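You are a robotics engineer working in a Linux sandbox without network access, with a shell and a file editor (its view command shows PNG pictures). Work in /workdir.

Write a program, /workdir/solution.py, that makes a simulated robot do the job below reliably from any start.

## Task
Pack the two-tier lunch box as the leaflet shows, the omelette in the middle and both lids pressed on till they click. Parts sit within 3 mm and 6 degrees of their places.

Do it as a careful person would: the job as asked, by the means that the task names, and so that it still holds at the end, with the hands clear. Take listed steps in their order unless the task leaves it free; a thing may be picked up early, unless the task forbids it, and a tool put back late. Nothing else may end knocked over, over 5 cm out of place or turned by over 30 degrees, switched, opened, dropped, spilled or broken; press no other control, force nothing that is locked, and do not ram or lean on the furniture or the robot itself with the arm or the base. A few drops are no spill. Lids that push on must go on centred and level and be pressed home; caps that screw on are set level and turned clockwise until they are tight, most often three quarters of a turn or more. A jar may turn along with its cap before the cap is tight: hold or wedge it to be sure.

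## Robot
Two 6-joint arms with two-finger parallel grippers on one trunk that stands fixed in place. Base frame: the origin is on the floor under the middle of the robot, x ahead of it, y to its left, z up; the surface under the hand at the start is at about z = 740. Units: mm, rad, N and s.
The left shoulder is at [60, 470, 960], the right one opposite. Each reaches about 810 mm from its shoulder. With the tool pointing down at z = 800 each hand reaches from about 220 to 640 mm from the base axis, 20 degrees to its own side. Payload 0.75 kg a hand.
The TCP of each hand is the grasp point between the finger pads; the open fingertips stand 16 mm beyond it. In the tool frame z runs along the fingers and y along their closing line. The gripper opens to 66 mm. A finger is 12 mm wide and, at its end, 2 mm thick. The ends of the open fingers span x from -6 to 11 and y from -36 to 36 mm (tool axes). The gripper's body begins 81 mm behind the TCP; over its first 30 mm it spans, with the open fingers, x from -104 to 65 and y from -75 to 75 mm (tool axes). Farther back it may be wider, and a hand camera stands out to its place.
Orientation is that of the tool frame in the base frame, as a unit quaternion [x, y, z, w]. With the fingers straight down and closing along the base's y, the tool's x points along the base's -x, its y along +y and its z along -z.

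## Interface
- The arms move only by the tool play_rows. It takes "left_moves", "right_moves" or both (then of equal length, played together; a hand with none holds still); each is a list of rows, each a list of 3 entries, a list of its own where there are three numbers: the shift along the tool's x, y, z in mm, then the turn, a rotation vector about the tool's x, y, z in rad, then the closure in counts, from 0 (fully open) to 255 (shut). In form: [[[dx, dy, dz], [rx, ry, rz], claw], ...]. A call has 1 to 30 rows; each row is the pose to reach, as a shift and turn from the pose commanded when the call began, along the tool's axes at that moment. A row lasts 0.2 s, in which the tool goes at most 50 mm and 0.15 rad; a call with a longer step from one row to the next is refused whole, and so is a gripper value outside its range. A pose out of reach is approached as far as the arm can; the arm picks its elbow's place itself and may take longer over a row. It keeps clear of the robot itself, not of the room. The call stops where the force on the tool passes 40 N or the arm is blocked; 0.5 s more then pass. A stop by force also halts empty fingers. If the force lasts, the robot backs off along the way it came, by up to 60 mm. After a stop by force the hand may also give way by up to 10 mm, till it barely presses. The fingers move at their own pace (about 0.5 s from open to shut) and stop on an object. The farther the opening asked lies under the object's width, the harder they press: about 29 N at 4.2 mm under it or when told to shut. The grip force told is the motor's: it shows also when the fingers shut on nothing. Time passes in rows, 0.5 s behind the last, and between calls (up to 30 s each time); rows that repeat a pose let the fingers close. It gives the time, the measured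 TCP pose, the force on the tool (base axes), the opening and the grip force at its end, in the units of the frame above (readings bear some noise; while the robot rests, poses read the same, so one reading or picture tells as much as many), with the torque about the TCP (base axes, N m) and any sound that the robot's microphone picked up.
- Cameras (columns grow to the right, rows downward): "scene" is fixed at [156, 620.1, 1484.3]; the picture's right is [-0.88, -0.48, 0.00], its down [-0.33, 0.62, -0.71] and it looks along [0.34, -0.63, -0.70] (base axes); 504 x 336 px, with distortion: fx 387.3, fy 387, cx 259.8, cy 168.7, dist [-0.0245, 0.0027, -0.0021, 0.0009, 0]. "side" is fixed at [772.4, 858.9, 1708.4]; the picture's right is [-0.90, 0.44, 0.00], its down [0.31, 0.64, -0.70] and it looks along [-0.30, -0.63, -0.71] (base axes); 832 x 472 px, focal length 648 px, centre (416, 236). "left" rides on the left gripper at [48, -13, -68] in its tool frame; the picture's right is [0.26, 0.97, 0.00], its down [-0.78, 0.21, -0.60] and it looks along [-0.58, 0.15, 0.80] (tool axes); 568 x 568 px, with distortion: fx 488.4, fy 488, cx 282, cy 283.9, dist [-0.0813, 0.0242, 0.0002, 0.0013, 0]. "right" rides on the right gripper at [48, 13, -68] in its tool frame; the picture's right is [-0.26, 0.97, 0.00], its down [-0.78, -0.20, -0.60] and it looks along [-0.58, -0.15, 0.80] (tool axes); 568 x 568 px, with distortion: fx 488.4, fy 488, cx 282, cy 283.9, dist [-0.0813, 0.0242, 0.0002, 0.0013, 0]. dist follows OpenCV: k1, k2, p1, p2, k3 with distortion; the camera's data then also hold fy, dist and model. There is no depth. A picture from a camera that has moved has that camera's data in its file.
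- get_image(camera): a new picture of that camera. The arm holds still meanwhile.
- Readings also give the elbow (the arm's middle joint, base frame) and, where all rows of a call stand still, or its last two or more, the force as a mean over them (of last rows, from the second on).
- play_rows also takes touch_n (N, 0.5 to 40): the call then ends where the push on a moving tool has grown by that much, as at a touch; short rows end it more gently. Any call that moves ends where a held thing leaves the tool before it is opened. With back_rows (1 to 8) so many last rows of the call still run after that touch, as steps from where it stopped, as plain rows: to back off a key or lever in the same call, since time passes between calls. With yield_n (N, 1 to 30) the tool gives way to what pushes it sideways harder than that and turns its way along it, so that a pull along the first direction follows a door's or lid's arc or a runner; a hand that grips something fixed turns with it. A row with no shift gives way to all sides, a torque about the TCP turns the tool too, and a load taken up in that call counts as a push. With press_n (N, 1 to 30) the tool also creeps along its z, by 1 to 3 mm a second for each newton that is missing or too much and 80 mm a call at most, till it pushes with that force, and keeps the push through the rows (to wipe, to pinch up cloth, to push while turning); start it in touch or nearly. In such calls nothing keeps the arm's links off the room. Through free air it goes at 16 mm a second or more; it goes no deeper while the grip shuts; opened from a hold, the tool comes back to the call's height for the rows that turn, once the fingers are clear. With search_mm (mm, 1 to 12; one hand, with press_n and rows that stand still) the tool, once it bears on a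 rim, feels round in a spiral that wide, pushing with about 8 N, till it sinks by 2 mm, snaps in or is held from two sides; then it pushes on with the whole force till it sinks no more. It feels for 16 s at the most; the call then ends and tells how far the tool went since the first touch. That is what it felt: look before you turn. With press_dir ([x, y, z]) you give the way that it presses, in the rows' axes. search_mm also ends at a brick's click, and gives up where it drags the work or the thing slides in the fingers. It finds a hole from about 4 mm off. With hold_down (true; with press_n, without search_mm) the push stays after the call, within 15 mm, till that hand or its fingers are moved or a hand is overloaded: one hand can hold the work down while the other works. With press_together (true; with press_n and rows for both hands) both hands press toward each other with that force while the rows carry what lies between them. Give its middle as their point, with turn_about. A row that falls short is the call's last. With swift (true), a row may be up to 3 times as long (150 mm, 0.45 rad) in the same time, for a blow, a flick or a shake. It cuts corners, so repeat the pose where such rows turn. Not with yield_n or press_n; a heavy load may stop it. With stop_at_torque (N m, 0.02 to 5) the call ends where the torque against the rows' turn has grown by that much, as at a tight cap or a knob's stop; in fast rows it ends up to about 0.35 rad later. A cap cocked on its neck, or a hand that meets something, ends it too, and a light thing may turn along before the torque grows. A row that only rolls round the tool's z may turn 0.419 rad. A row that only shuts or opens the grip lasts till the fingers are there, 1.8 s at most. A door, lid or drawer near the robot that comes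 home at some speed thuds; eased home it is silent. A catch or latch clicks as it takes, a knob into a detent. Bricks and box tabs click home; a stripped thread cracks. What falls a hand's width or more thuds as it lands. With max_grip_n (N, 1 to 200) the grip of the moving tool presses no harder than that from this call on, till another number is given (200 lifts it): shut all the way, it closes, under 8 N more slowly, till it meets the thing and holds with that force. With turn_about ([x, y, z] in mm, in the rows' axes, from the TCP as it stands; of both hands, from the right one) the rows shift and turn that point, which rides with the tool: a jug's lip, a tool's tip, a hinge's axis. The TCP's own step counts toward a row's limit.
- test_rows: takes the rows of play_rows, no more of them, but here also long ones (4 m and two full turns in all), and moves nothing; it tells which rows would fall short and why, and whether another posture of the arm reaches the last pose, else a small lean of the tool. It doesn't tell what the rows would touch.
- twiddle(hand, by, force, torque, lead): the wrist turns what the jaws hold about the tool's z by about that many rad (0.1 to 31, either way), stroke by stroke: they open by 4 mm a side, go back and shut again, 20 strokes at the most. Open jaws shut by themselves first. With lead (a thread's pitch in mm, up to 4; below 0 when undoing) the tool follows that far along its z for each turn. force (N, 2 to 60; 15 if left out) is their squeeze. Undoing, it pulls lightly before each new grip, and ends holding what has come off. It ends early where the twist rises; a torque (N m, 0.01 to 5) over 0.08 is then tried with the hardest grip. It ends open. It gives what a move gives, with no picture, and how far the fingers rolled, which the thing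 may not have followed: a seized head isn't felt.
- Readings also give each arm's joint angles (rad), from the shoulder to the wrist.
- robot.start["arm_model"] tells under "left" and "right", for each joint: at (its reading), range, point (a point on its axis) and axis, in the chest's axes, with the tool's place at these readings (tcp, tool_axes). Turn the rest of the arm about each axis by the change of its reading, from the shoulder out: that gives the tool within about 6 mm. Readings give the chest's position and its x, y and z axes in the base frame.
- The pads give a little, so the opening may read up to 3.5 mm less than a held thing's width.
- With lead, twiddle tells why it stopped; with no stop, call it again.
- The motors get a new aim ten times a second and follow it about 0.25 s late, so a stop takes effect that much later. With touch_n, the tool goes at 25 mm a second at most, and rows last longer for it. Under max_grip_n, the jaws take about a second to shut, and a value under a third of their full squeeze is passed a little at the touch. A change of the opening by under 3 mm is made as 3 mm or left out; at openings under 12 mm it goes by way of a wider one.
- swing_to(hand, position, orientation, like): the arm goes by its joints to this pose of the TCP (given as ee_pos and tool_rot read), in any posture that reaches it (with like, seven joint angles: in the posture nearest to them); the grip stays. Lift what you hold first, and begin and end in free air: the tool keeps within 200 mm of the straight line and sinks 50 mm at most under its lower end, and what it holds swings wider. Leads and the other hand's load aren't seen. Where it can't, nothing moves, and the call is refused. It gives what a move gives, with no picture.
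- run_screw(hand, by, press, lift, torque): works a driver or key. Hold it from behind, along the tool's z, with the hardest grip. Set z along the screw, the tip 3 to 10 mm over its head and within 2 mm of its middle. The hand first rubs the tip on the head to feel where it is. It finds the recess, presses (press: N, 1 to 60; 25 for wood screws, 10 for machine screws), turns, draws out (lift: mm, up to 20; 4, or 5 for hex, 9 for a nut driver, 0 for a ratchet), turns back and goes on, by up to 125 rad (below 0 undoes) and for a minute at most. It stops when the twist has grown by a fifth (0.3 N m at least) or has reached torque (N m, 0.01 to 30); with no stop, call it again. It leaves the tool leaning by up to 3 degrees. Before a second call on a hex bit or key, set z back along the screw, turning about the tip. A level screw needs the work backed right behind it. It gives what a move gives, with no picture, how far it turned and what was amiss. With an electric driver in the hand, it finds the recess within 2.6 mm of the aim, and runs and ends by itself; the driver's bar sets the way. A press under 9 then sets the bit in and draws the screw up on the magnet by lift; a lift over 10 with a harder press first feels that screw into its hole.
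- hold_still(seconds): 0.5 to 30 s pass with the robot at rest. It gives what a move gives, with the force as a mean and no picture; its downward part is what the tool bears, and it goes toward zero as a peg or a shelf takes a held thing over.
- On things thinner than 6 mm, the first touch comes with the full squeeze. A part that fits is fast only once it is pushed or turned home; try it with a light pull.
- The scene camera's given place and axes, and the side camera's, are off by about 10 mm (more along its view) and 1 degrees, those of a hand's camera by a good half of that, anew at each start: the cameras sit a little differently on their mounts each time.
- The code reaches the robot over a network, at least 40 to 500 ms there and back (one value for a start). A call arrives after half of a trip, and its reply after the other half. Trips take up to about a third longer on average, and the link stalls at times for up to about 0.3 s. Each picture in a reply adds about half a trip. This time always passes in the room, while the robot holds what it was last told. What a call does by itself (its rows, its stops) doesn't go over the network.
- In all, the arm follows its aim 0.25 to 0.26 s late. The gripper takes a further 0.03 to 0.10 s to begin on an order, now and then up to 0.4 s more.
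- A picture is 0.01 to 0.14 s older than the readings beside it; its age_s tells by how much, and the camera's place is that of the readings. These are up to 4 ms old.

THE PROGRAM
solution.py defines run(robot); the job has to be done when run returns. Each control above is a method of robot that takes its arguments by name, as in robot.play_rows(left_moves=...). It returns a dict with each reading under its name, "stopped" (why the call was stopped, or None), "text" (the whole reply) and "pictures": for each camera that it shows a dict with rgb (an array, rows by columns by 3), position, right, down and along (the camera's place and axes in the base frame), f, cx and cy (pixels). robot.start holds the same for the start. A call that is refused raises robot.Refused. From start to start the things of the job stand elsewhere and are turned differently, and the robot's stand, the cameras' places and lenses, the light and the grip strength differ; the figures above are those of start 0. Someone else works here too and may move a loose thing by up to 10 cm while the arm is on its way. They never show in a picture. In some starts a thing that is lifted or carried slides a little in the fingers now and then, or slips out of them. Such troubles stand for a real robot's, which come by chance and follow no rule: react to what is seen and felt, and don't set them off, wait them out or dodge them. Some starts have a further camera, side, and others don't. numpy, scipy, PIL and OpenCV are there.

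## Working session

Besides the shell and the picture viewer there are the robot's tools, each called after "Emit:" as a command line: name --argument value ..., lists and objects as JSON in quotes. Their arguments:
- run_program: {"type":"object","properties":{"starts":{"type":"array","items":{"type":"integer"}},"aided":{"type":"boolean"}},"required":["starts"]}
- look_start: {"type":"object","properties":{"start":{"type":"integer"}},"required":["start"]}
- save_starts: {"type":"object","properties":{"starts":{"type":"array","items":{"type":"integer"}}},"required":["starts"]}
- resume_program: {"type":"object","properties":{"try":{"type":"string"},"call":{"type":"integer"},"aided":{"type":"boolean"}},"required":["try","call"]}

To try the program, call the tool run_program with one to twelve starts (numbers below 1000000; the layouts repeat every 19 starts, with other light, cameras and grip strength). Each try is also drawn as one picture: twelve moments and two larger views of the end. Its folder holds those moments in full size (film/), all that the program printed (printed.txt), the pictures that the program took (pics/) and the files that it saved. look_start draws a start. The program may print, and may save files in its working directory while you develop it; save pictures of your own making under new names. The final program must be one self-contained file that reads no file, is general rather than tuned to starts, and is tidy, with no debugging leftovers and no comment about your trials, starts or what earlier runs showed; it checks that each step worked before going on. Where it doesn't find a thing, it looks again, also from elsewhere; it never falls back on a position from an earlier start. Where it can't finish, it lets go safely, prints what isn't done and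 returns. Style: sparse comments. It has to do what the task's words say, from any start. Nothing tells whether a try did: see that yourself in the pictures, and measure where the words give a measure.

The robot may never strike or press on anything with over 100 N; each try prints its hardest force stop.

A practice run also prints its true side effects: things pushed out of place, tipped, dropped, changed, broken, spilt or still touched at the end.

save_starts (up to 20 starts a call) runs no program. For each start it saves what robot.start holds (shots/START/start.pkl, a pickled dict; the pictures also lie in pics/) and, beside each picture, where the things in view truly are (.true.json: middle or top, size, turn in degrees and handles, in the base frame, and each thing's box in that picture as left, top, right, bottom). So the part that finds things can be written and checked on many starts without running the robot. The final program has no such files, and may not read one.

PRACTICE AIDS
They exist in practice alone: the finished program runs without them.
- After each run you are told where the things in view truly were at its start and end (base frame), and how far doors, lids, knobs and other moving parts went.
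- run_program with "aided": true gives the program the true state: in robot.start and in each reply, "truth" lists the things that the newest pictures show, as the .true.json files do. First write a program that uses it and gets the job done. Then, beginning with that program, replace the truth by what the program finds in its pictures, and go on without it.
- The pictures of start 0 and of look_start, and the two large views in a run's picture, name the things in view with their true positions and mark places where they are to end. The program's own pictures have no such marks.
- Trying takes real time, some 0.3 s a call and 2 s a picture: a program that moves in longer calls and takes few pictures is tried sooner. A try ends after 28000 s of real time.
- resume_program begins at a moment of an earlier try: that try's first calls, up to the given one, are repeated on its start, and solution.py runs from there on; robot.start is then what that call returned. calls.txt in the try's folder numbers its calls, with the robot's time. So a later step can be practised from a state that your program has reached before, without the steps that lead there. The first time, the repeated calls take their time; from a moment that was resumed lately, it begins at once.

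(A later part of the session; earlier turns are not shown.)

```bash
cd /workdir && cat -n src/job.py | sed -n 260,490p
```

```text
   260	                    self.centre(arm, goal())
   261	                elif body.kind in LID_FACES:
   262	                    self.push(arm, body, hand(-2), 25)
   263	                    self.check_hold(arm)
   264	                self.let_go(arm, parent)
   265	                return self.confirm(body, place, seat)
   266	            arm.line(hand(seat.clear + 20), 8, STILL)
   267	        raise Trouble(f"the {body.name} doesn't go in")
   268	
   269	    def confirm(self, body, place, seat):
   270	        """Checks with both cameras that a thing sits in its place."""
   271	        seen = [self.look(arm, body, body.mover())[0] for arm in self.arms]
   272	        gaps = misfit(body, body.parent.at() @ place)
   273	        log('   placed', body.name, seen, fmt(inv(place) @ body.local()))  #D
   274	        if not any(seen) or gaps[:, 2].max() > 3.8 or np.linalg.norm(gaps[:, :2].mean(0)) > seat.play:
   275	            if not self.clicked():
   276	                self.seated.discard(body)
   277	            self.belief.loosen(body.index, spread(2, 2, 2, 3, 2, 2))
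   278	            raise Trouble(f"the {body.name} doesn't sit right")
   279	        if seat is not POCKET_SEAT:
   280	            body.put(body.parent, place, spread(0.4, 0.4, 0.4, 0.2, 0.1, 0.2) if body.size[0] > 100 else spread(1.2, 0.8, 0.3, 1, 1, 1.5))
   281	
   282	    def push(self, arm, body, T, limit):
   283	        """Pushes a lid down ever harder, up to limit N, till it clicks."""
   284	        for force in range(10, limit + 1, 5):
   285	            arm.line(T, 4, -force * UP)
   286	            state(arm, f'press {force}', T)  #D
   287	            if self.clicked():
   288	                self.seated.add(body)
   289	                break
   290	        arm.ease()
   291	        state(arm, 'eased', T)  #D
   292	
   293	    def press(self, body):
   294	        """Presses on a lid with shut fingers, at one spot after another."""
   295	        arm = min(self.arms, key=lambda a: a.tip()[2] + np.linalg.norm(a.tip() - body.at()[:3, 3]))
   296	        place = pose([0, 0, SEATS[body.kind].height], rz(np.pi * np.round(heading(body.local()) / np.pi)))
   297	        turns = [down(heading(arm.at()) + np.pi, lean) for lean in (0, 0.12, -0.12, 0.24, -0.24)]
   298	        for x in (0, 45, -45):
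   299	            face = lambda h: apply(body.at(), np.array([x, 0, LID_FACES[body.kind] + h]))
   300	            R = min(turns, key=lambda R: max(arm.span(pose(face(0), R) @ pose(-TIP)), 585))
   301	            over = lambda h: pose(face(h), R) @ pose(-TIP)
   302	            arm.travel(over(50), arm.lowest(over(50)))
   303	            self.expect(arm, body)
   304	            arm.grip(0, max_grip_n=200)
   305	            arm.settle(over(6), sideways=1.2, height=2)
   306	            arm.line(over(-2), 4, STILL)
   307	            self.push(arm, body, over(-2), 30)
   308	            arm.line(over(50), 10, STILL)
   309	            arm.grip(66)
   310	            self.nudge(body.mover())
   311	            if self.clicked():
   312	                break
   313	        self.belief.loosen(body.index, spread(0.5, 0.5, 1.5, 1, 0.7, 0.5))
   314	        self.confirm(body, place, SEATS[body.kind])
   315	        if not self.clicked():
   316	            raise Trouble(f"the {body.name} doesn't click")
   317	
   318	    def tow(self, body, move):
   319	        """Draws a thing over the table with the fingertips."""
   320	        log('tow', body.name, move.arm.side, move.cost, fmt(move.grasp), fmt(body.at()), fmt(move.goal))  #D
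   321	        arm, push = move.arm, -5 * UP * smooth(body)
   322	        self.approach(arm, body, move.grasp, TOW_OPENING)
   323	        arm.line(raised(body.at() @ move.grasp, -2 * push.any()), 4, push)
   324	        state(arm, 'tow', body.at() @ move.grasp)  #D
   325	        arm.line(raised(move.goal @ move.grasp, -2 * push.any()), 6, push)
   326	        state(arm, 'towed', move.goal @ move.grasp)  #D
   327	        arm.line(raised(arm.at(), 30), 6, STILL)
   328	        body.lay(move.goal, 10, 10)
   329	        body.forget()
   330	        self.find()
   331	
   332	    def apart(self, body):
   333	        """The scene without what rides on a thing."""
   334	        return {b: T for b, T in self.scene().items() if b is body or b.mover() is not body}
   335	
   336	    def fetch(self, body, goal, lean=20):
   337	        """Picks a thing up so that it can be set down at goal, by way of a nearer spot if need be."""
   338	        for _ in range(5):
   339	            scene, goals = self.apart(body), aims(body, body.at(), goal)
   340	            move = route(picks(self.arms, body, scene, lean), body, goals, scene)
   341	            if not move and self.put_aside(body, goal, {}):
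   342	                continue
   343	            move = move or route(picks(self.arms, body, scene, 40), body, goals, scene)
   344	            if move:
   345	                log('fetch', body.name, move.arm.side, move.cost, fmt(move.grasp))  #D
   346	                self.pick(move.arm, body, move.grasp)
   347	                return move
   348	            move = body.parent is None and tows(self.arms, body, scene, self.table.edges())
   349	            self.tow(body, move) if move else self.clear_way(body)
   350	        raise Trouble(f"no way to bring the {body.name}")
   351	
   352	    def put_aside(self, body, goal, keep_free):
   353	        move = stage(self.arms, body, goal, self.apart(body), self.table.edges(), keep_free)
   354	        if move:
   355	            log('aside', body.name, move.arm.side, move.cost, fmt(move.grasp), fmt(move.goal))  #D
   356	            self.pick(move.arm, body, move.grasp)
   357	            self.set_down(move.arm, move.goal)
   358	        return move
   359	
   360	    def clear_way(self, body):
   361	        """Puts aside the nearest neighbour that hems a thing in."""
   362	        T = body.at()
   363	        ahead = pose([*90 * unit(SHOULDERS[beyond(T, 0).argmin()] - T[:2, 3]), 0]) @ T
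   364	        scene = {b: P for b, P in self.apart(body).items() if b.parent is None and b is not body and b.kind not in FIXED + ("rice",)}
   365	        gaps = room(body, np.array([T, ahead]), scene, self.table.edges()).min(0)
   366	        for gap, other in sorted(zip(gaps, scene), key=lambda pair: pair[0]):
   367	            if gap < 40 and self.put_aside(other, raised(self.things["rice"].at(), 50), {Body(Belief(), body.name): ahead}):
   368	                return
   369	        raise Trouble(f"the {body.name} can't be reached")
   370	
   371	    def make_room(self):
   372	        """Has the box stand free, where both hands can work on it."""
   373	        rice, fixed = self.things["rice"], {b for b in self.things.values() if b.kind in FIXED}
   374	        while True:
   375	            scene = {b: T for b, T in self.scene().items() if b.parent is None}
   376	            site, blockers = choose_site(rice, scene, fixed, self.table.edges(), 400 if self.seated else 60)
   377	            log('site', self.table.edges(), site is not None and fmt(site), [b.name for b in blockers])  #D
   378	            spare = rice.at() if site is None else site
   379	            stuck = [b for b in blockers if not self.put_aside(b, raised(spare, 50), {Body(Belief(), "rice"): spare})]
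   380	            if not stuck:
   381	                break
   382	            fixed.update(stuck)
   383	        if site is not None:
   384	            move = self.fetch(rice, site, 40)
   385	            self.set_down(move.arm, move.goal)
   386	
   387	    def tidy(self):
   388	        """Stands whatever has fallen askew upright on the table again, the topmost first."""
   389	        for _ in range(8):
   390	            body = max((b for b in self.roots() if b.askew()), key=lambda b: b.at()[2, 3], default=None)
   391	            if body is None:
   392	                return
   393	            if not body.perched():
   394	                move = self.fetch(body, ALOFT)
   395	                self.set_down(move.arm, move.goal)
   396	            elif not self.put_aside(body, ALOFT, {}):
   397	                self.clear_way(body)
   398	        raise Trouble("something won't stand upright")
   399	
   400	    def review(self):
   401	        """Sets right any cup that has slid, before the lid hides it."""
   402	        upper, cups = self.things["upper"], {self.things[name]: x for name, x in STEPS if name in CUPS}
   403	        middle = apply(upper.at(), 40 * UP)
   404	        arm = min(self.arms, key=lambda a: np.linalg.norm(a.shoulder - middle))
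   405	        self.park(arm.mate)
   406	        arm.claw = 0.0
   407	        arm.travel(self.aim(arm, middle, 0.7, -0.25, 250), self.floor(arm))
   408	        for cup in self.seated.intersection(cups):
   409	            self.belief.loosen(cup.index, planar(1.5, 2))
   410	        if not self.look(arm, upper.mover(), upper, *cups)[0]:
   411	            self.lose(upper)
   412	        log('   review', [(cup.local()[:2, 3] - [x, 0]).round(1).tolist() for cup, x in cups.items()])  #D
   413	        for cup, x in cups.items():
   414	            if cup not in self.seated or np.linalg.norm(cup.local()[:2, 3] - [x, 0]) > SEATS[cup.kind].play:
   415	                self.seated.discard(cup)
   416	                self.pack(cup, x)
   417	
   418	    def pack(self, body, x):
   419	        seat = SEATS[body.kind]
   420	        parent = self.things[seat.parent]
   421	        if body in self.seated:
   422	            return self.press(body)
   423	        self.tidy()
   424	        self.make_room()
   425	        if body.kind == "lid":
   426	            self.review()
   427	        planned, self.heard = parent.at(), self.clicks()
   428	        move = self.fetch(body, planned @ pose([x, 0, seat.height]))
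   429	        self.insert(move.arm, parent, inv(planned) @ move.goal, seat)
   430	        self.seated.add(body)
   431	        if body.kind in LID_FACES and not self.clicked():
   432	            self.press(body)
   433	
   434	    def recover(self):
   435	        """Gets the hands clear and empty, and finds whatever has gone astray."""
   436	        for arm in self.arms:
   437	            body = arm.held
   438	            arm.send([arm.command] * 3)
   439	            if body and arm.opening < 0.3 * HOLDS[body.kind].width:
   440	                body.lay(body.at(), 10, 10)
   441	                body.forget()
   442	                arm.held = None
   443	            if arm.lowest(arm.at()) < self.floor(arm) - 30:
   444	                arm.line(raised(arm.at(), 45), 8, STILL)
   445	        self.find()
   446	        for arm in self.arms:
   447	            if arm.held:
   448	                parent, place = arm.held.home
   449	                self.park(arm.mate)
   450	                self.insert(arm, parent, place, POCKET_SEAT) if parent else self.set_down(arm, place)
   451	
   452	    def retire(self, arm):
   453	        """Lets go of whatever the hand still holds, as low over its old place as it will go, and clears the table."""
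   454	        if arm.held:
   455	            parent, place = arm.held.home
   456	            goal = parent.at() @ place if parent else place
   457	            arm.travel(raised(goal, 35) @ inv(arm.held.local()), self.floor(arm))
   458	            self.lower(arm, goal, 30)
   459	            self.let_go(arm, None)
   460	        self.park(arm)
   461	
   462	    def persist(self, step, *args):
   463	        for attempt in range(9):
   464	            try:
   465	                if attempt:
   466	                    self.recover()
   467	                step(*args)
   468	                return True
   469	            except Trouble as trouble:
   470	                print(f"Trouble: {trouble}.")
   471	                log('TROUBLE', trouble)  #D
   472	        return False
   473	
   474	    def work(self):
   475	        """Packs the box and returns the parts that aren't in it."""
   476	        left = list(STEPS)
   477	        if self.persist(self.survey, 0.0, self.roots) and self.persist(self.find):
   478	            while left and self.persist(self.pack, self.things[left[0][0]], left[0][1]):
   479	                left.pop(0)
   480	        for arm in self.arms:
   481	            self.persist(self.retire, arm)
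   482	        return [name for name, _ in left]
   483	
   484	
   485	def run(robot):
   486	    left = Packer(robot).work()
   487	    print("Not packed: " + ", ".join(left) + "." if left else "The lunch box is packed.")
```

```bash
cd /workdir && cat src/kin.py src/vis.py
```

```text
import contextlib
import itertools
from collections import namedtuple
from types import SimpleNamespace

import numpy as np
import cv2
from scipy.spatial import ConvexHull
from scipy.spatial.transform import Rotation as Rot

SIGN = {"left": -1.0, "right": 1.0}
FLANGE = np.array([[0.0, 0, 1], [0, 1, 0], [-1, 0, 0]])
UPPER, CRANK, FORE, HAND = np.hypot(300.0, 60.0), np.arctan2(60.0, 300.0), 300.0, 199.75


def rx(a):
    c, s = np.cos(a), np.sin(a)
    return np.array([[1, 0, 0], [0, c, -s], [0, s, c]])


def ry(a):
    c, s = np.cos(a), np.sin(a)
    return np.array([[c, 0, s], [0, 1, 0], [-s, 0, c]])


def rz(a):
    c, s = np.cos(a), np.sin(a)
    return np.array([[c, -s, 0], [s, c, 0], [0, 0, 1]])


def pose(p=(0, 0, 0), R=None):
    T = np.eye(4)
    T[:3, 3] = p
    if R is not None:
        T[:3, :3] = R
    return T


def inv(T):
    return pose(-T[:3, :3].T @ T[:3, 3], T[:3, :3].T)


def rotvec(R):
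    return Rot.from_matrix(R).as_rotvec()


def rotmat(w):
    return Rot.from_rotvec(w).as_matrix()


def twist(d):
    return pose(d[:3], rotmat(d[3:]))


def untwist(T):
    return np.r_[T[:3, 3], rotvec(T[:3, :3])]


def heading(T):
    return np.arctan2(T[1, 0], T[0, 0])


def unit(v):
    return v / np.linalg.norm(v, axis=-1, keepdims=True)


def apply(T, P):
    return P @ T[:3, :3].T + T[:3, 3]


def spread(*values):
    """Three lengths in mm and three angles in degrees, as mm and radians."""
    return np.r_[values[:3], np.radians(values[3:])]


def fk(h, q):
    s = SIGN[h]
    R = rz(s * q[0]) @ ry(q[1])
    p = np.array([60.0, -470 * s, 960]) + R @ [60, 0, 300]
    R = R @ ry(q[2] - np.pi / 2)
    p = p + R[:, 0] * FORE
    R = R @ rx(s * q[3]) @ ry(q[4]) @ rx(s * q[5])
    return pose(p + R[:, 0] * HAND, R @ FLANGE)


def ik(h, T):
    s = SIGN[h]
    w = T[:3, 3] - HAND * T[:3, 2] - [60.0, -470 * s, 960]
    r, d = np.hypot(w[0], w[1]), np.linalg.norm(w)
    c = (d * d - UPPER ** 2 - FORE ** 2) / (2 * UPPER * FORE)
    if abs(c) > 1:
        return None
    bend, az = np.arccos(c), np.arctan2(w[1], w[0])
    rise = np.arctan2(w[2], r) + np.arctan2(FORE * np.sin(bend), UPPER + FORE * c)
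    q1, q2 = np.pi / 2 - CRANK - rise, bend + CRANK
    M = (rz(az) @ ry(q1 + q2 - np.pi / 2)).T @ T[:3, :3] @ FLANGE.T
    return np.array([s * az, q1, q2, s * np.arctan2(M[1, 0], -M[2, 0]), np.arccos(np.clip(M[0, 0], -1, 1)),
                     s * np.arctan2(M[0, 1], M[0, 2])])


def down(yaw, pitch=0.0, roll=0.0):
    return rz(yaw) @ ry(-pitch) @ rx(roll) @ np.diag([-1.0, 1, -1])


TABLE = 740.0
RED, GREEN, YELLOW = np.array([1.0, -1, 0]), np.array([-1.5, 1.5, 0]), np.array([0.6, 0.4, -1])
LIGHT, WHITE, NONE = np.ones(3) / 3, np.array([-0.6, 0, 1.4]), np.zeros(3)
MINT, PINK = np.array([-1.5, 1.1, 0.4]), np.array([0.9, -1.6, 0.7])
UP = np.array([0.0, 0, 1])


def lookup(img, uv):
    flat = uv.reshape(-1, 2).astype(np.float32)
    n = len(flat)
    grid = np.zeros((n // 1024 + 1, 1024, 2), np.float32)
    grid.reshape(-1, 2)[:n] = flat
    out = cv2.remap(img, grid, None, cv2.INTER_LINEAR, borderMode=cv2.BORDER_REPLICATE)
    return out.reshape((-1,) + img.shape[2:])[:n].reshape(uv.shape[:-1] + img.shape[2:])


def ring(length, width, radius, step=2.5):
    """Points and outward normals round a rounded rectangle."""
    P, N = [], []
    half = np.array([length, width]) / 2 - radius
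    for k, s in enumerate([(1, 1), (-1, 1), (-1, -1), (1, -1)]):
        n = max(2, int(round(radius * np.pi / 2 / step)))
        for a in (k + (np.arange(n) + 0.5) / n) * np.pi / 2:
            N.append([np.cos(a), np.sin(a)])
            P.append(half * s + radius * np.array(N[-1]))
        a, span = (k + 1) * np.pi / 2, 2 * half[k % 2]
        n = max(1, int(round(span / (step * (1.5 if span > 100 else 1)))))
        for t in (np.arange(n) + 0.5) / n:
            N.append([np.cos(a), np.sin(a)])
            P.append(half * s + radius * np.array(N[-1]) + t * span * np.array([-np.sin(a), np.cos(a)]))
    return np.pad(P, ((0, 0), (0, 1))), np.pad(N, ((0, 0), (0, 1)))


def prism(length, width, radius, z0, z1, centre=(0, 0, 0)):
    """Half spaces (n, d) of a rounded box."""
    a = np.arange(16) * np.pi / 8
    N = np.stack([np.cos(a), np.sin(a), 0 * a], 1)
    d = np.abs(N[:, :2]) @ (np.array([length, width]) / 2 - radius) + radius + N @ centre
    return np.vstack([np.c_[N, d], [[0, 0, 1, z1], [0, 0, -1, -z0]]])


def blocked(solid, eye, P, margin):
    """Whether the sight lines from eye to P pass through a convex solid."""
    room = solid[:, 3] + margin - solid[:, :3] @ eye
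    rate = (P - eye) @ solid[:, :3].T
    t = room / np.where(np.abs(rate) < 1e-9, 1e-9, rate)
    return np.where(rate < 0, t, 0).max(1) < np.minimum(np.where(rate >= 0, t, 1).min(1), 1)


class Shape:
    """Edge samples: place, tangent, the two faces' normals, and the colour step at an outline and at a crease."""

    def __init__(self):
        self.E, self.solids, self.hollow = np.zeros((0, 6, 3)), [], None

    def moved(self, T):
        """The shape at T, lit from above."""
        s = Shape()
        P, (tangent, n1, n2) = apply(T, self.E[:, 0]), self.E[:, 1:4].swapaxes(0, 1) @ T[:3, :3].T
        s.add(P, tangent, n1, n2, self.E[:, 4], LIGHT * np.round((n1 - n2)[:, 2:] * 0.8).clip(-1, 1))
        s.solids = [solid * [1, 1, 1, -1] @ inv(T) * [1, 1, 1, -1] for solid in self.solids]
        return s

    def add(self, P, tangent, n1, n2, outline, crease):
        self.E = np.concatenate([self.E, np.stack(np.broadcast_arrays(P, tangent, n1, n2, outline, crease), 1)])

    def line(self, a, b, n1, n2, outline, crease, step=1.5):
        a, b, n1, n2 = np.array([a, b, n1, n2], float)
        n = max(1, int(np.linalg.norm(b - a) / step))
        self.add(a + (np.arange(n)[:, None] + 0.5) / n * (b - a), unit(b - a), unit(n1), unit(n2), outline, crease)

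    def loft(self, dims, profile, last, wall=0):
        """Rings of (inset, height, outline, crease), from the foot up; the wall rises from the ring with that number."""
        P, N = ring(*dims)
        runs = np.diff([p[:2] for p in profile], axis=0)
        faces = [(0, -1)] + list(unit(runs[:, ::-1])) + [last]
        for k, (inset, z, outline, crease) in enumerate(profile):
            n1, n2 = (f[0] * N + f[1] * UP for f in sorted(faces[k:k + 2], key=lambda f: -f[1]))
            self.add(P - inset * N + z * UP, np.cross(UP, N), n1, n2, outline, crease)
        (inset, z0, outline, _), z1 = profile[wall], profile[wall + 1][1]
        half = np.array([dims[0] / 2 - dims[2], dims[1] / 2 - dims[2], 0])
        for a in (np.arange(48) + 0.5) * np.pi / 24:
            n, face = rz(a)[:, 0], [faces[wall + 1][0], 0, faces[wall + 1][1]]
            corner = np.sign(n) * half + dims[2] * n
            self.line(corner - inset * n + (z0 + 1) * UP, corner + (z1 - 1) * UP, rz(a - np.pi / 48) @ face,
                      rz(a + np.pi / 48) @ face, outline, NONE, 2.5)
        self.solids.append(prism(dims[0] - 2 * inset, dims[1] - 2 * inset, dims[2] - inset, z0, z1))
        return self

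    def hides(self, eye, P, margin):
        hidden = np.zeros(len(P), bool)
        for solid in self.solids:
            hidden |= blocked(solid, eye, P, margin)
        if self.hollow is not None and eye[2] > self.hollow[-2, 3]:
            top, walls = self.hollow[-2, 3], self.hollow[:-2]
            mouth = P + (eye - P) * ((top - P[:, 2]) / np.maximum(eye[2] - P[:, 2], 1e-6))[:, None]
            inside = [(Q @ walls[:, :3].T < walls[:, 3] - gap).all(1) for Q, gap in ((P, -1), (mouth, 0.5))]
            hidden &= ~(inside[0] & inside[1] & (P[:, 2] > -self.hollow[-1, 3])) & (P[:, 2] < top + 0.6)
        return hidden


class Shot:
    def __init__(self, pic):
        self.rgb = cv2.GaussianBlur(np.asarray(pic["rgb"], np.float32), (0, 0), 0.7)
        u, _, vt = np.linalg.svd(np.array([pic["right"], pic["down"], pic["along"]], float).T)
        self.given = pose(pic["position"], u @ vt)
        self.f = np.array([pic["f"], pic.get("fy") or pic["f"]])
        self.c = np.array([pic["cx"], pic["cy"]], float)
        self.dist = np.zeros(5)
        if pic.get("dist") is not None:
            self.dist[:len(pic["dist"])] = pic["dist"][:5]
        self.free = np.zeros(self.rgb.shape[:2], np.float32)
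        self.free[3:-3, 3:-3] = 1
        self.slope = None

    def project(self, X):
        z = np.maximum(X[..., 2], 1.0)
        x, y = np.clip(X[..., 0] / z, -1.5, 1.5), np.clip(X[..., 1] / z, -1.5, 1.5)
        k1, k2, p1, p2, k3 = self.dist
        r2 = x * x + y * y
        k = 1 + r2 * (k1 + r2 * (k2 + r2 * k3))
        return np.stack([x * k + 2 * p1 * x * y + p2 * (r2 + 2 * x * x),
                         y * k + 2 * p2 * x * y + p1 * (r2 + 2 * y * y)], -1) * self.f + self.c

    def sees(self, uv):
        return lookup(self.free, uv) > 0.99


Edges = namedtuple("Edges", "uv normal colour rows")
Match = namedtuple("Match", "score count shift pose info pull", defaults=(0.0, 0, np.zeros(6), None, None, None))


def trace(shot, T, shape, others=()):
    """The visible edge samples of a shape at T in the camera's frame, with their pixel motion per twist of the shape."""
    eye = inv(T)[:3, 3]
    E = shape.E
    ray = unit(E[:, 0] - eye)
    f1, f2 = -(ray * E[:, 2]).sum(1), -(ray * E[:, 3]).sum(1)
    outline = (f1 > 0) != (f2 > 0)
    colour = np.where(outline[:, None], E[:, 4], E[:, 5])
    X = apply(T, E[:, 0])
    uv = shot.project(X)
    i = np.flatnonzero((outline | (np.minimum(f1, f2) > 0.08)) & colour.any(1) & (X[:, 2] > 15) & shot.sees(uv)
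                       & (np.abs((ray * E[:, 1]).sum(1)) < 0.97))
    i = i[~shape.hides(eye, E[i, 0], -0.5)]
    for back, other in others:
        i = i[~other.hides(back[:3, 3], apply(back, X[i]), 0.8)]
    E, X, uv = E[i], X[i], uv[i]
    m = unit(np.cross(ray[i], E[:, 1]))
    m *= np.sign((m * np.where(outline[i, None], E[:, 3] + E[:, 2], E[:, 3] - E[:, 2])).sum(1))[:, None]
    normal = unit(shot.project(X + E[:, 1] @ T[:3, :3].T * 0.1) - uv + 1e-12)[:, ::-1] * [1, -1]
    gain = ((shot.project(X + m @ T[:3, :3].T * 0.1) - uv) * normal).sum(1)[:, None] * 10
    g = m * np.abs(gain)
    return Edges(uv, normal * np.sign(gain), colour[i], np.c_[g, np.cross(E[:, 0], g)])


def strength(drop):
    drop = np.maximum(drop, 0) ** 2
    return drop / (drop + 0.035 ** 2)


def steps(shot, edges, reach, count=3):
    """Offsets and strengths of the clearest colour steps along each normal."""
    uv, normal, colour, _ = edges
    d = np.arange(-reach - 1.5, reach + 2, 1.0)
    at = uv[:, None] + d[:, None] * normal[:, None]
    side = normal[:, None, ::-1] * [1.2, -1.2]
    rgb = (lookup(shot.rgb, at) + lookup(shot.rgb, at + side) + lookup(shot.rgb, at - side)) / 3
    level = (np.log(rgb + 10) * colour[:, None]).sum(2)
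    drop = level[:, :-1] - level[:, 1:]
    a, b, c = drop[:, :-2], drop[:, 1:-1], drop[:, 2:]
    power = np.where((b >= a) & (b > c), b, 0) * shot.sees((at[:, 1:-2] + at[:, 2:-1]) / 2)
    k = np.argsort(-power, 1)[:, :count]
    rows = np.arange(len(uv))[:, None]
    # The step is placed on plain pixel values, where blur doesn't pull it to the dark side.
    axis = rgb[rows, np.minimum(k + 4, len(d) - 1)] - rgb[rows, np.maximum(k - 1, 0)]
    slope = (np.diff(rgb, axis=1)[rows[..., None], np.clip(k[..., None] + np.arange(-1, 4), 0, len(d) - 2)]
             * axis[:, :, None]).sum(3)
    j = 1 + slope[..., 1:4].argmax(2)[..., None]
    a, b, c = (np.take_along_axis(slope, j + o, 2)[..., 0] for o in (-1, 0, 1))
    shift = np.clip((a - c) / np.minimum(2 * (a - 2 * b + c), -1e-6), -0.6, 0.6)
    return k - reach + j[..., 0] - 2 + shift, strength(power[rows, k])


def fit(shot, T, cov, shape, others, shift, widths=(5, 3, 1.8, 1.1, 0.8)):
    """Pulls a shape from T and a first twist onto the picture's edges, with a narrowing window."""
    info = np.linalg.inv(cov)
    for width in widths:
        at = T @ twist(shift)
        edges = trace(shot, at, shape, others)
        if len(edges.uv) < 8:
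            return Match()
        D, S = steps(shot, edges, int(2.5 * width + 1.5))
        J, step = edges.rows @ np.kron(np.diag([1, 0]), rotmat(-shift[3:])) + edges.rows * [0, 0, 0, 1, 1, 1], np.zeros(6)
        for _ in range(6):
            like = S * np.exp(-0.5 * ((D - (J @ step)[:, None]) / width) ** 2)
            w = like / (like.sum(1, keepdims=True) + 0.15) / (6 * width ** 2)
            H = (J * w.sum(1)[:, None]).T @ J + info
            step = np.linalg.solve(H, J.T @ (w * D).sum(1) - info @ shift)
        shift = shift + step
    support = (S * np.exp(-0.5 * ((D - (J @ step)[:, None]) / 1.2) ** 2)).max(1)
    return Match(support.mean(), len(support), shift, T @ twist(shift), H - info, info @ shift)


def sweep(shot, edges, shifts):
    """Scores picture shifts of a shape's edges."""
    if shot.slope is None:
        level = cv2.GaussianBlur(np.log(shot.rgb + 10), (0, 0), 2.0)
        shot.slope = np.concatenate([cv2.Sobel(level, -1, 1, 0), cv2.Sobel(level, -1, 0, 1)], 2) * shot.free[..., None] / -6
    k = np.linspace(0, len(edges.uv) - 1, min(120, len(edges.uv))).astype(int)
    at = np.rint(edges.uv[k, None] + shifts).astype(int)
    slope = shot.slope[at[..., 1].clip(0, shot.rgb.shape[0] - 1), at[..., 0].clip(0, shot.rgb.shape[1] - 1)]
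    across, along = ((slope @ (n[:, :, None] * edges.colour[k, None]).reshape(-1, 6, 1).astype(np.float32))[..., 0]
                     for n in (edges.normal[k], edges.normal[k, ::-1] * [1, -1]))
    return strength(across - np.abs(along)).mean(0)


def search(shot, T, cov, shape, others=(), keep=4):
    """The best fit within the spread cov about T: picture shifts and the two next largest motions are tried out."""
    edges, info, root = trace(shot, T, shape, others), np.linalg.inv(cov), np.linalg.cholesky(cov)
    n = len(edges.uv)
    if n < 12:
        return Match()
    motion = edges.rows @ root
    slide = np.linalg.solve(edges.normal.T @ edges.normal + 0.02 * n * np.eye(2), edges.normal.T @ motion)
    _, size, modes = np.linalg.svd((motion - edges.normal @ slide) / np.sqrt(n), full_matrices=False)
    counts = np.minimum(size[:2] * 2.5 / 3, [6, 2]).astype(int)
    grids = [np.arange(-c, c + 1) * 2.5 / (c + 0.5) for c in counts]
    reach = int(min(np.linalg.norm(slide, 2), 40))
    shifts = 3.0 * np.stack(np.mgrid[-reach:reach + 1, -reach:reach + 1], -1).reshape(-1, 2)
    cost = (shifts @ np.linalg.inv(slide @ slide.T + 4 * np.eye(2)) * shifts).sum(1)
    shifts, cost, trials = shifts[cost < 12], cost[cost < 12], []
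    for a, b in itertools.product(*grids):
        z = a * modes[0] + b * modes[1]
        guess = root @ (z - np.linalg.pinv(slide) @ slide @ z) if reach else root @ z
        edges = trace(shot, T @ twist(guess), shape, others)
        if len(edges.uv) < 12:
            continue
        scores, J = sweep(shot, edges, shifts) - 0.002 * (cost + a * a + b * b), edges.rows
        for _ in range(2):
            k = scores.argmax()
            trials.append((scores[k], guess + np.linalg.solve(J.T @ J / 50 + info, J.T @ (edges.normal @ shifts[k]) / 50)))
            scores = np.where(np.linalg.norm(shifts - shifts[k], axis=1) > 8, scores, -1)
    starts = [np.zeros(6)] + [guess for score, guess in sorted(trials, key=lambda t: -t[0])[:keep] if score > 0 and reach > 1]
    merit = lambda m: m.score * m.count / (m.count + 20) - 0.003 * (m.shift @ info @ m.shift)
    best = max((fit(shot, T, cov, shape, others, guess) for guess in starts), key=merit)
    # A rim's two edges are easily mixed up, so neighbouring fits get their chance.
    _, size, modes = np.linalg.svd(motion / np.sqrt(n), full_matrices=False)
    for k, sign in itertools.product(np.flatnonzero(size > 0.8)[:4], (1, -1)):
        if 0.3 < best.score < 0.78:
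            nudge = root @ modes[k] * sign * min(4 / size[k], 3)
            best = max(best, fit(shot, T, cov, shape, others, best.shift + nudge, (2.5, 1.5, 1.1, 0.8)), key=merit)
    return best
```

```bash
cd /workdir && cat src/parts.py src/spot.py src/belief.py
```

```text
BOX, TIER, CUP = (172.0, 58.0, 15.4), (165.9, 51.9, 12.5), (44.0, 44.0, 8.0)
CUPS = ("bean", "omelette", "tomato")
SIZE = {"rice": (172, 58, 42), "inner": (172, 58, 18), "upper": (166, 52, 32), "lid": (172, 58, 28),
        "divider": (3, 45, 41), "rack": (74, 68, 22), **{cup: (44, 44, 42) for cup in CUPS}}
PLUG, SLOT, POCKET, RACK_FLOOR, TAPER = 6.0, 26.85, 21.0, 10.0, 0.021
TIP = np.array([3.0, 0, 16.0])


def stance(tips):
    """The pose of a cup over its spot on the table, so many quarter turns from upright."""
    R = ry((0, np.pi / 2 - TAPER, np.pi)[tips])
    return pose((21.6 if tips == 1 else 21) * UP - 21 * R[:, 2], R)


def tub(dims, foot, rim, floor, colour, inner):
    wall, height = rim[-1][0], rim[0][1]
    top = [(0, height, colour, LIGHT * 0.7)] + [(*p, NONE, NONE) for p in rim[:-1]] + [(*rim[-1], inner, LIGHT * 0.7)]
    s = Shape().loft(dims, [(*foot, colour, NONE)] + top, (-1, 0))
    s.hollow = prism(dims[0] - 2 * wall, dims[1] - 2 * wall, dims[2] - wall, floor, height)
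    return s


def toppled_cup(colour, tips):
    rings = [(inset, z, colour, NONE) for inset, z in ((2.7, 0), (0.8, 1.7), (0, 42))]
    return Shape().loft(CUP, rings, (0, 1), 1).moved(stance(tips))


def top_lid():
    s = Shape().loft(BOX, [(0, 0, RED, NONE), (0, 24, RED, NONE), (2.4, 28, RED, LIGHT)], (0, 1))
    s.solids.append(prism(167.2, 53.2, 13, 24, 28))
    for (x, side), end in itertools.product(((52.15, -1), (54.0, 1), (57.2, -1), (59.05, 1)), (1, -1)):
        s.line([end * x, -21, 28], [end * x, 21, 28], UP, UP + [0.02 * side * end, 0, 0], NONE, [0, 1.2, -0.6], 3)
    return s


def divider():
    s = Shape()
    V = np.array([[0, 22.5, 4], [0, 22.5, 37], [0, 18.6, 41], [0, -18.6, 41], [0, -22.5, 37], [0, -22.5, 4]])
    normals = np.cross(unit(np.diff(V, axis=0)), [1, 0, 0])
    for k, (a, b, n) in enumerate(zip(V, V[1:], normals)):
        for face in np.array([[1, 0, 0], [-1, 0, 0]]):
            s.line(a + 1.46 * face, b + 1.46 * face, n, face, WHITE, LIGHT * (n[2] > 0.5), 1.3)
        if k:
            s.line(a - [1.1, 0, 0], a + [1.1, 0, 0], *sorted(normals[k - 1:k + 1], key=lambda v: -v[2]), WHITE, LIGHT, 0.7)
    s.solids.append(np.vstack([np.c_[normals, (normals * V[:-1]).sum(1)], [[1, 0, 0, 1.5], [-1, 0, 0, 1.5], [0, 0, -1, 0]]]))
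    return s


def rack():
    brown = RED + YELLOW * 0.5
    s = Shape().loft((73.6, 67.6, 2.4), [(0, 0.9, brown, NONE), (0, 9.2, brown, LIGHT)], (0, 1))
    s.solids += [prism(14, 56, 5, RACK_FLOOR, 22, (x, 0, 0)) for x in (-POCKET, POCKET)]
    return s


def finger_outline(opening, side):
    """Corners of a finger's outline in the tool frame: outer edge, tip, inner edge."""
    V = np.array([[20.9, 29.3, -47], [7.9, 2.4, 16], [7.9, 0, 16], [-1.9, 0, 16], [-24.9, 6.4, -48.5]])
    return (V + [0, opening / 2, 0]) * [1, side, 1]


def fingers(opening):
    s = Shape()
    for side in (1, -1):
        V = finger_outline(opening, side)
        s.line(V[1], V[1] * 0.5 + V[0] * 0.5, [1, 0, 0.4], [0, side, 0.4], -LIGHT, NONE, 0.7)
        s.line(V[2], V[3], UP, [0, -side, 0], -LIGHT, NONE, 0.4)
        s.line(V[3], V[3] * 0.35 + V[4] * 0.65, [-1, 0, 0.3], [0, -side, 0], -LIGHT, NONE, 0.9)
    return s


def hide_fingers(shot, mount, opening):
    covered = np.zeros(shot.free.shape, np.uint8)
    for side in (1, -1):
        V = apply(inv(mount), finger_outline(opening, side))
        uv = shot.project(np.vstack([np.linspace(a, b, 12) for a, b in zip(V, V[1:])]))
        cv2.fillPoly(covered, [np.rint(np.vstack([uv, [shot.c[0] + side * 900, 1100]])).astype(np.int32)], 1)
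    if opening < 35:
        covered[int(shot.project(apply(inv(mount), np.array([-2.0, 0, 16])))[1]) + int(2.5 * opening):] = 1
    shot.free[cv2.dilate(covered, np.ones((9, 9), np.uint8)) > 0] = 0


def hand_corners(opening):
    """Corners of the two fingers and of the gripper's body, each as a lower and an upper rectangle, in the tool frame."""
    slab = lambda xs, ys, z: [[xs[i], ys[j], z] for i, j in ((0, 0), (0, 1), (1, 1), (1, 0))]
    gap = opening / 2
    finger = np.array([slab((-2.5, 8.5), (gap, gap + 2.5), 16), slab((-37, 30), (gap, gap + 43), -81)])
    return [finger, finger * [1, -1, 1], np.array([slab((-108, 67), (-77, 77), z) for z in (-79, -200)], float)]


def hand_shape(opening):
    s = Shape()
    s.solids = [ConvexHull(V.reshape(-1, 3)).equations * [1, 1, 1, -1] for V in hand_corners(opening)]
    return s


def hand_points(opening):
    *both, body = hand_corners(opening)
    camera = np.array(list(itertools.product((35, 50, 65), (-30, 0, 30), [-66])))
    underside = np.linspace(np.linspace(*body[0, :2], 9), np.linspace(*body[0, :1:-1], 9), 10)
    sides = np.linspace(underside[[0, -1]], underside[[0, -1]] - 180 * UP, 13)[1:]
    points = [np.linspace(*np.r_[V.swapaxes(0, 1), (V + np.roll(V, 1, 1)).swapaxes(0, 1) / 2].swapaxes(0, 1), 17) for V in both]
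    return np.vstack([P.reshape(-1, 3) for P in points + [camera, underside, sides]])


SHAPES = {"rice": tub(BOX, (0, 2.6), [(2.5, 42)], 34, RED, RED),
          "inner": tub(BOX, (0.1, PLUG), [(1.3, 18), (2.5, 16.6)], 10, WHITE, LIGHT),
          "upper": tub(TIER, (0, 1.4), [(2.55, 31.8)], 4, -LIGHT, LIGHT), "lid": top_lid(), "divider": divider(), "rack": rack(),
          **{cup: tub(CUP, (0.85, 1.8), [(1.5, 42)], 40, colour, LIGHT) for cup, colour in zip(CUPS, (GREEN, YELLOW, RED))}}
TOPPLED = {(cup, tips): toppled_cup(colour, tips) for cup, colour in zip(CUPS, (MINT, YELLOW, PINK)) for tips in (1, 2)}


PALETTE = {"wood": (0, 0, 0), "red": (-0.05, -0.65, -0.53), "green": (-0.4, -0.03, -0.48), "yellow": (0.1, 0.0, -0.65),
           "white": (0.15, 0.25, 0.38), "black": (-0.9, -0.8, -0.62), "brown": (-0.15, -0.38, -0.55), "blue": (-0.9, -0.5, 0)}
LOOKS = {"rice": ("red", "white"), "inner": ("white", "white"), "upper": ("black", "black"), "lid": ("red", "red"),
         "rack": ("white", "brown"), "bean": ("green", "green"), "omelette": ("yellow", "yellow"), "tomato": ("red", "red"),
         "divider": ("white", "white")}
WALLS = {"bean": {"green": (-0.81, -0.24, -0.45)}, "omelette": {}, "tomato": {"red": (0.1, -0.18, 0.08)}}
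CELL = 3.0
FIELD = np.stack(np.meshgrid(np.arange(170, 790, CELL), np.arange(-540, 540, CELL), [TABLE], indexing="ij"), -1)[:, :, 0]


def distance(P, T, size):
    """From points to a thing that stands at T; all below its top counts as the thing."""
    Q, radius = apply(inv(T), P), min(size[0] / 2, 8 if size[0] < 100 else 12)
    d = np.abs(Q[..., :2]) - size[:2] / 2 + radius
    side, top = np.linalg.norm(np.maximum(d, 0), axis=-1) + np.minimum(d.max(-1), 0) - radius, Q[..., 2] - size[2]
    return np.where((side > 0) & (top > 0), np.hypot(side, top), np.maximum(side, top))


def tints(shot, camera, height):
    """Which cells of a level plane a picture shows, and their colours relative to the table's."""
    X = apply(inv(camera), FIELD + (height - TABLE) * UP)
    uv = shot.project(X)
    seen, level = shot.sees(uv) & (X[..., 2] > 20), np.log(lookup(shot.rgb, uv) + 10)
    table = seen & (np.abs(FIELD[..., :2] - [480, 50]) < [180, 310]).all(2)
    return (seen, level - np.median(level[table], 0)) if table.sum() > 300 else (seen & False, level)


def colours(shot, camera, height, palette):
    """Maps from above of how well each cell matches each colour."""
    seen, tint = tints(shot, camera, height)
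    d = tint[seen][:, None] - list(palette.values())
    cost = d.var(2) / 0.05 ** 2 + (d.mean(2) / 0.3) ** 2
    like = np.exp(-0.5 * (cost - cost.min(1, keepdims=True)))
    maps = np.zeros(seen.shape + (len(palette),), np.float32)
    maps[seen] = like / like.sum(1, keepdims=True)
    return dict(zip(palette, maps.transpose(2, 0, 1)))


class Table:
    """Gathers where pictures show bare table, to tell its near and its right edge."""

    def __init__(self):
        self.bare, self.seen = np.zeros((2,) + FIELD.shape[:2])

    def add(self, shot, camera):
        seen, tint = tints(shot, camera, TABLE)
        self.bare += seen * np.exp(-0.5 * (tint.var(2) / 0.03 ** 2 + (tint.mean(2) / 0.3) ** 2))
        self.seen += seen

    def edges(self):
        xs, ys, share = FIELD[:, 0, 0], FIELD[0, :, 1], self.bare / np.maximum(self.seen, 1)
        first = lambda profile: np.append(np.convolve(profile > 0.6, np.ones(6), "valid") == 6, True).argmax()
        near = xs[first(np.percentile(share[:, np.abs(ys) < 220], 60, axis=1))]
        return near, ys[first(np.percentile(share[(xs >= near) & (xs < near + 270)], 70, axis=0))]


def spot(shot, camera, body, foot, allowed):
    """Likely poses of a thing that stands at the height foot, by its colours, with their scores."""
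    palette = {**PALETTE, **WALLS[body.kind]} if body.tips else PALETTE
    maps = colours(shot, camera, foot + body.size[2] * (0.4 if body.kind == "rack" else 0.8), palette)
    wall, filling = (maps[c] for c in LOOKS[body.kind])
    own = np.maximum(wall, filling)
    if (filling * allowed).sum() * CELL ** 2 < 0.25 * body.size[0] * body.size[1]:
        return []
    layers = (filling, own, (sum(maps.values()) - own + maps["wood"]) / 2)
    n = int(body.size[0] / 2 / CELL) + 10
    window = np.dstack([*np.mgrid[-n:n + 1, -n:n + 1] * CELL, np.full((2 * n + 1,) * 2, -100)])
    yaws, scores = np.radians(np.arange(0, 90 if body.size[0] < 100 else 180, 6)), []
    for yaw in yaws:
        d = distance(window, pose(R=rz(yaw)), body.size)
        zones = (d < -9, np.abs(d + 4) < 5, np.abs(d - 11) < 5)
        scores.append(sum(cv2.filter2D(layer, -1, np.float32(zone / zone.sum() / 3), borderType=cv2.BORDER_CONSTANT)
                          for layer, zone in zip(layers, zones)))
    best, turn, found = np.max(scores, 0) * allowed, np.argmax(scores, 0), []
    while best.max() > 0.66 and len(found) < 3:
        k = np.unravel_index(best.argmax(), best.shape)
        found.append((best[k], pose([*FIELD[k][:2], foot], rz(yaws[turn[k]]))))
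        best[np.linalg.norm(FIELD - FIELD[k], axis=2) < body.size[0] / 2 + 15] = 0
    return found


def filled(shot, T, others):
    """For the mouth and the five other faces of a cup at T in the camera's frame: whether food shows there, or None."""
    grid, found = np.dstack([*np.mgrid[-13:13:12j, -13:13:12j], np.full((12, 12), 21)]).reshape(-1, 3), []
    for R in [np.eye(3), ry(np.pi)] + [rz(k * np.pi / 2) @ ry(np.pi / 2) for k in range(4)]:
        X = apply(T, grid @ R.T + 21 * UP)
        uv = shot.project(X)
        clear = shot.sees(uv) & (X[:, 2] > 15) & (unit(X) @ T[:3, :3] @ R[:, 2] < -0.25)
        for back, other in others:
            clear &= ~other.hides(back[:3, 3], apply(back, X), 3)
        if clear.mean() > 0.6:
            level = np.log(lookup(shot.rgb, uv[clear]) + 10).mean(1)
            grain = level - grid[clear] @ np.linalg.lstsq(grid[clear], level, rcond=None)[0]
        found.append(bool(np.median(np.abs(grain)) > 0.05) if clear.mean() > 0.6 else None)
    return found


FINE, ROUGH = (np.diag(s ** 2) for s in (spread(0.08, 0.08, 0.1, 0.08, 0.05, 0.05), spread(0.5, 0.5, 0.5, 1.5, 1.5, 0.5)))
ARM_ERRORS = np.r_[np.radians([1, 1, 1, 2.5, 2.5, 2.5]), spread(5, 5, 2, 0.6, 0.6, 0.1), spread(1, 1, 1.2, 0.4, 0.4, 0.4)]
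ARM_PLAY = spread(0.35, 0.35, 0.4, 0.1, 0.1, 0.08)


def planar(mm, degrees):
    return spread(mm, mm, 0.03, 0.02, 0.02, degrees)


class Belief:
    """A Kalman filter over the arms' hidden errors and the things' poses."""

    def __init__(self):
        self.x, self.P = np.zeros(0), np.zeros((0, 0))

    def grow(self, sigma):
        n = len(sigma)
        self.x, self.P = np.pad(self.x, (0, n)), np.pad(self.P, (0, n))
        index = np.arange(len(self.x) - n, len(self.x))
        self.loosen(index, sigma)
        return index

    def loosen(self, index, sigma, keep=1.0):
        self.x[index] *= keep
        self.P[index] *= keep
        self.P[:, index] *= keep
        self.P[index, index] += np.square(sigma)

    def predict(self, arm, body, x):
        """A thing's pose in a hand camera's frame, and its change with the state."""
        T, D = inv(arm.camera(x)) @ body.at(x), np.zeros((6, len(x)))
        for k in set(arm.chain()) ^ set(body.chain()):
            near = x + 1e-5 * (np.arange(len(x)) == k)
            D[:, k] = untwist(inv(T) @ inv(arm.camera(near)) @ body.at(near)) * 1e5
        return T, D

    def update(self, arm, body, match, noise, gate=25.0):
        """Takes in a match, unless it is too great a surprise."""
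        x, ray = self.x, np.r_[inv(match.pose)[:3, 3] * 0.35 / body.size.max() * (3 if noise is ROUGH else 1) * match.pose[2, 3] / 400, 0, 0, 0]
        for _ in range(4):
            T, D = self.predict(arm, body, x)
            off = untwist(inv(T) @ match.pose)
            miss = off - D @ (self.x - x)
            cov = D @ self.P @ D.T + noise + np.outer(ray, ray)
            post = np.linalg.inv(np.linalg.inv(cov) + match.info)
            step = post @ (match.pull + match.info @ miss)
            gain = self.P @ D.T @ np.linalg.inv(cov)
            x = self.x + gain @ step
            if (np.abs(off) < spread(1, 1, 1, 1, 1, 1)).all():
                break
        log('    chi', body.name, '%.1f' % (step @ np.linalg.solve(cov, step) + (miss - step) @ match.info @ (miss - step)), (miss * [1, 1, 1, 57.3, 57.3, 57.3]).round(1))  #D
        if step @ np.linalg.solve(cov, step) + (miss - step) @ match.info @ (miss - step) > gate:
            return False
        self.x, self.P = x, self.P - gain @ (cov - post) @ gain.T
        self.P = (self.P + self.P.T) / 2
        return True


def corners(body, heights=(0,)):
    return np.array(list(itertools.product((-0.5, 0.5), (-0.5, 0.5), heights))) * body.size


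def bottom(body, T):
    return apply(T, corners(body, (0, 1)))[:, 2].min()


def misfit(body, goal, T=None):
    """How far the corners of a thing's foot are from where they would be at goal."""
    return apply(inv(goal) @ (body.at() if T is None else T), corners(body)) - corners(body)


class Body:
    """A thing whose pose is told from its parent: the room (None), another thing or the hand that holds it."""

    def __init__(self, belief, name):
        self.belief, self.name, self.kind = belief, name, name.rstrip("12")
        self.index, self.doubts, self.home = belief.grow(np.ones(6)), 0, None
        self.lay(pose([0, 0, TABLE]), 1, 1)
        self.forget()

    def forget(self):
        self.merit = 0.0
        self.tip(0)

    def tip(self, tips):
        """The frame of a toppled thing has z up and x toward its former top."""
        self.tips, self.shape = tips, TOPPLED[self.kind, tips] if tips else SHAPES[self.kind]
        self.size = np.roll(SIZE[self.kind], tips % 2).astype(float)

    def put(self, parent, base, sigma, slack=None, pivot=np.eye(4)):
        """Slack is how far it may move unseen; without slack it only moves with its parent."""
        self.parent, self.base, self.slack, self.pivot = parent, base, slack, pivot
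        self.belief.loosen(self.index, sigma, 0.0)

    def lay(self, T, mm, degrees):
        self.put(None, pose([*T[:2, 3], TABLE], rz(heading(T))), planar(mm, degrees), planar(2, 2))

    def local(self, x=None):
        return self.base @ self.pivot @ twist((self.belief.x if x is None else x)[self.index]) @ inv(self.pivot)

    def at(self, x=None):
        return self.local(x) if self.parent is None else self.parent.at(x) @ self.local(x)

    def chain(self):
        return list(self.index) + (self.parent.chain() if self.parent else [])

    def mover(self):
        return self.parent.mover() if self.slack is None else self

    def known(self):
        return self.mover().merit > 0

    def perched(self):
        return self.parent is None and apply(self.at(), corners(self))[:, 2].max() > TABLE + 7

    def askew(self):
        return self.tips > 0 or self.perched()
```

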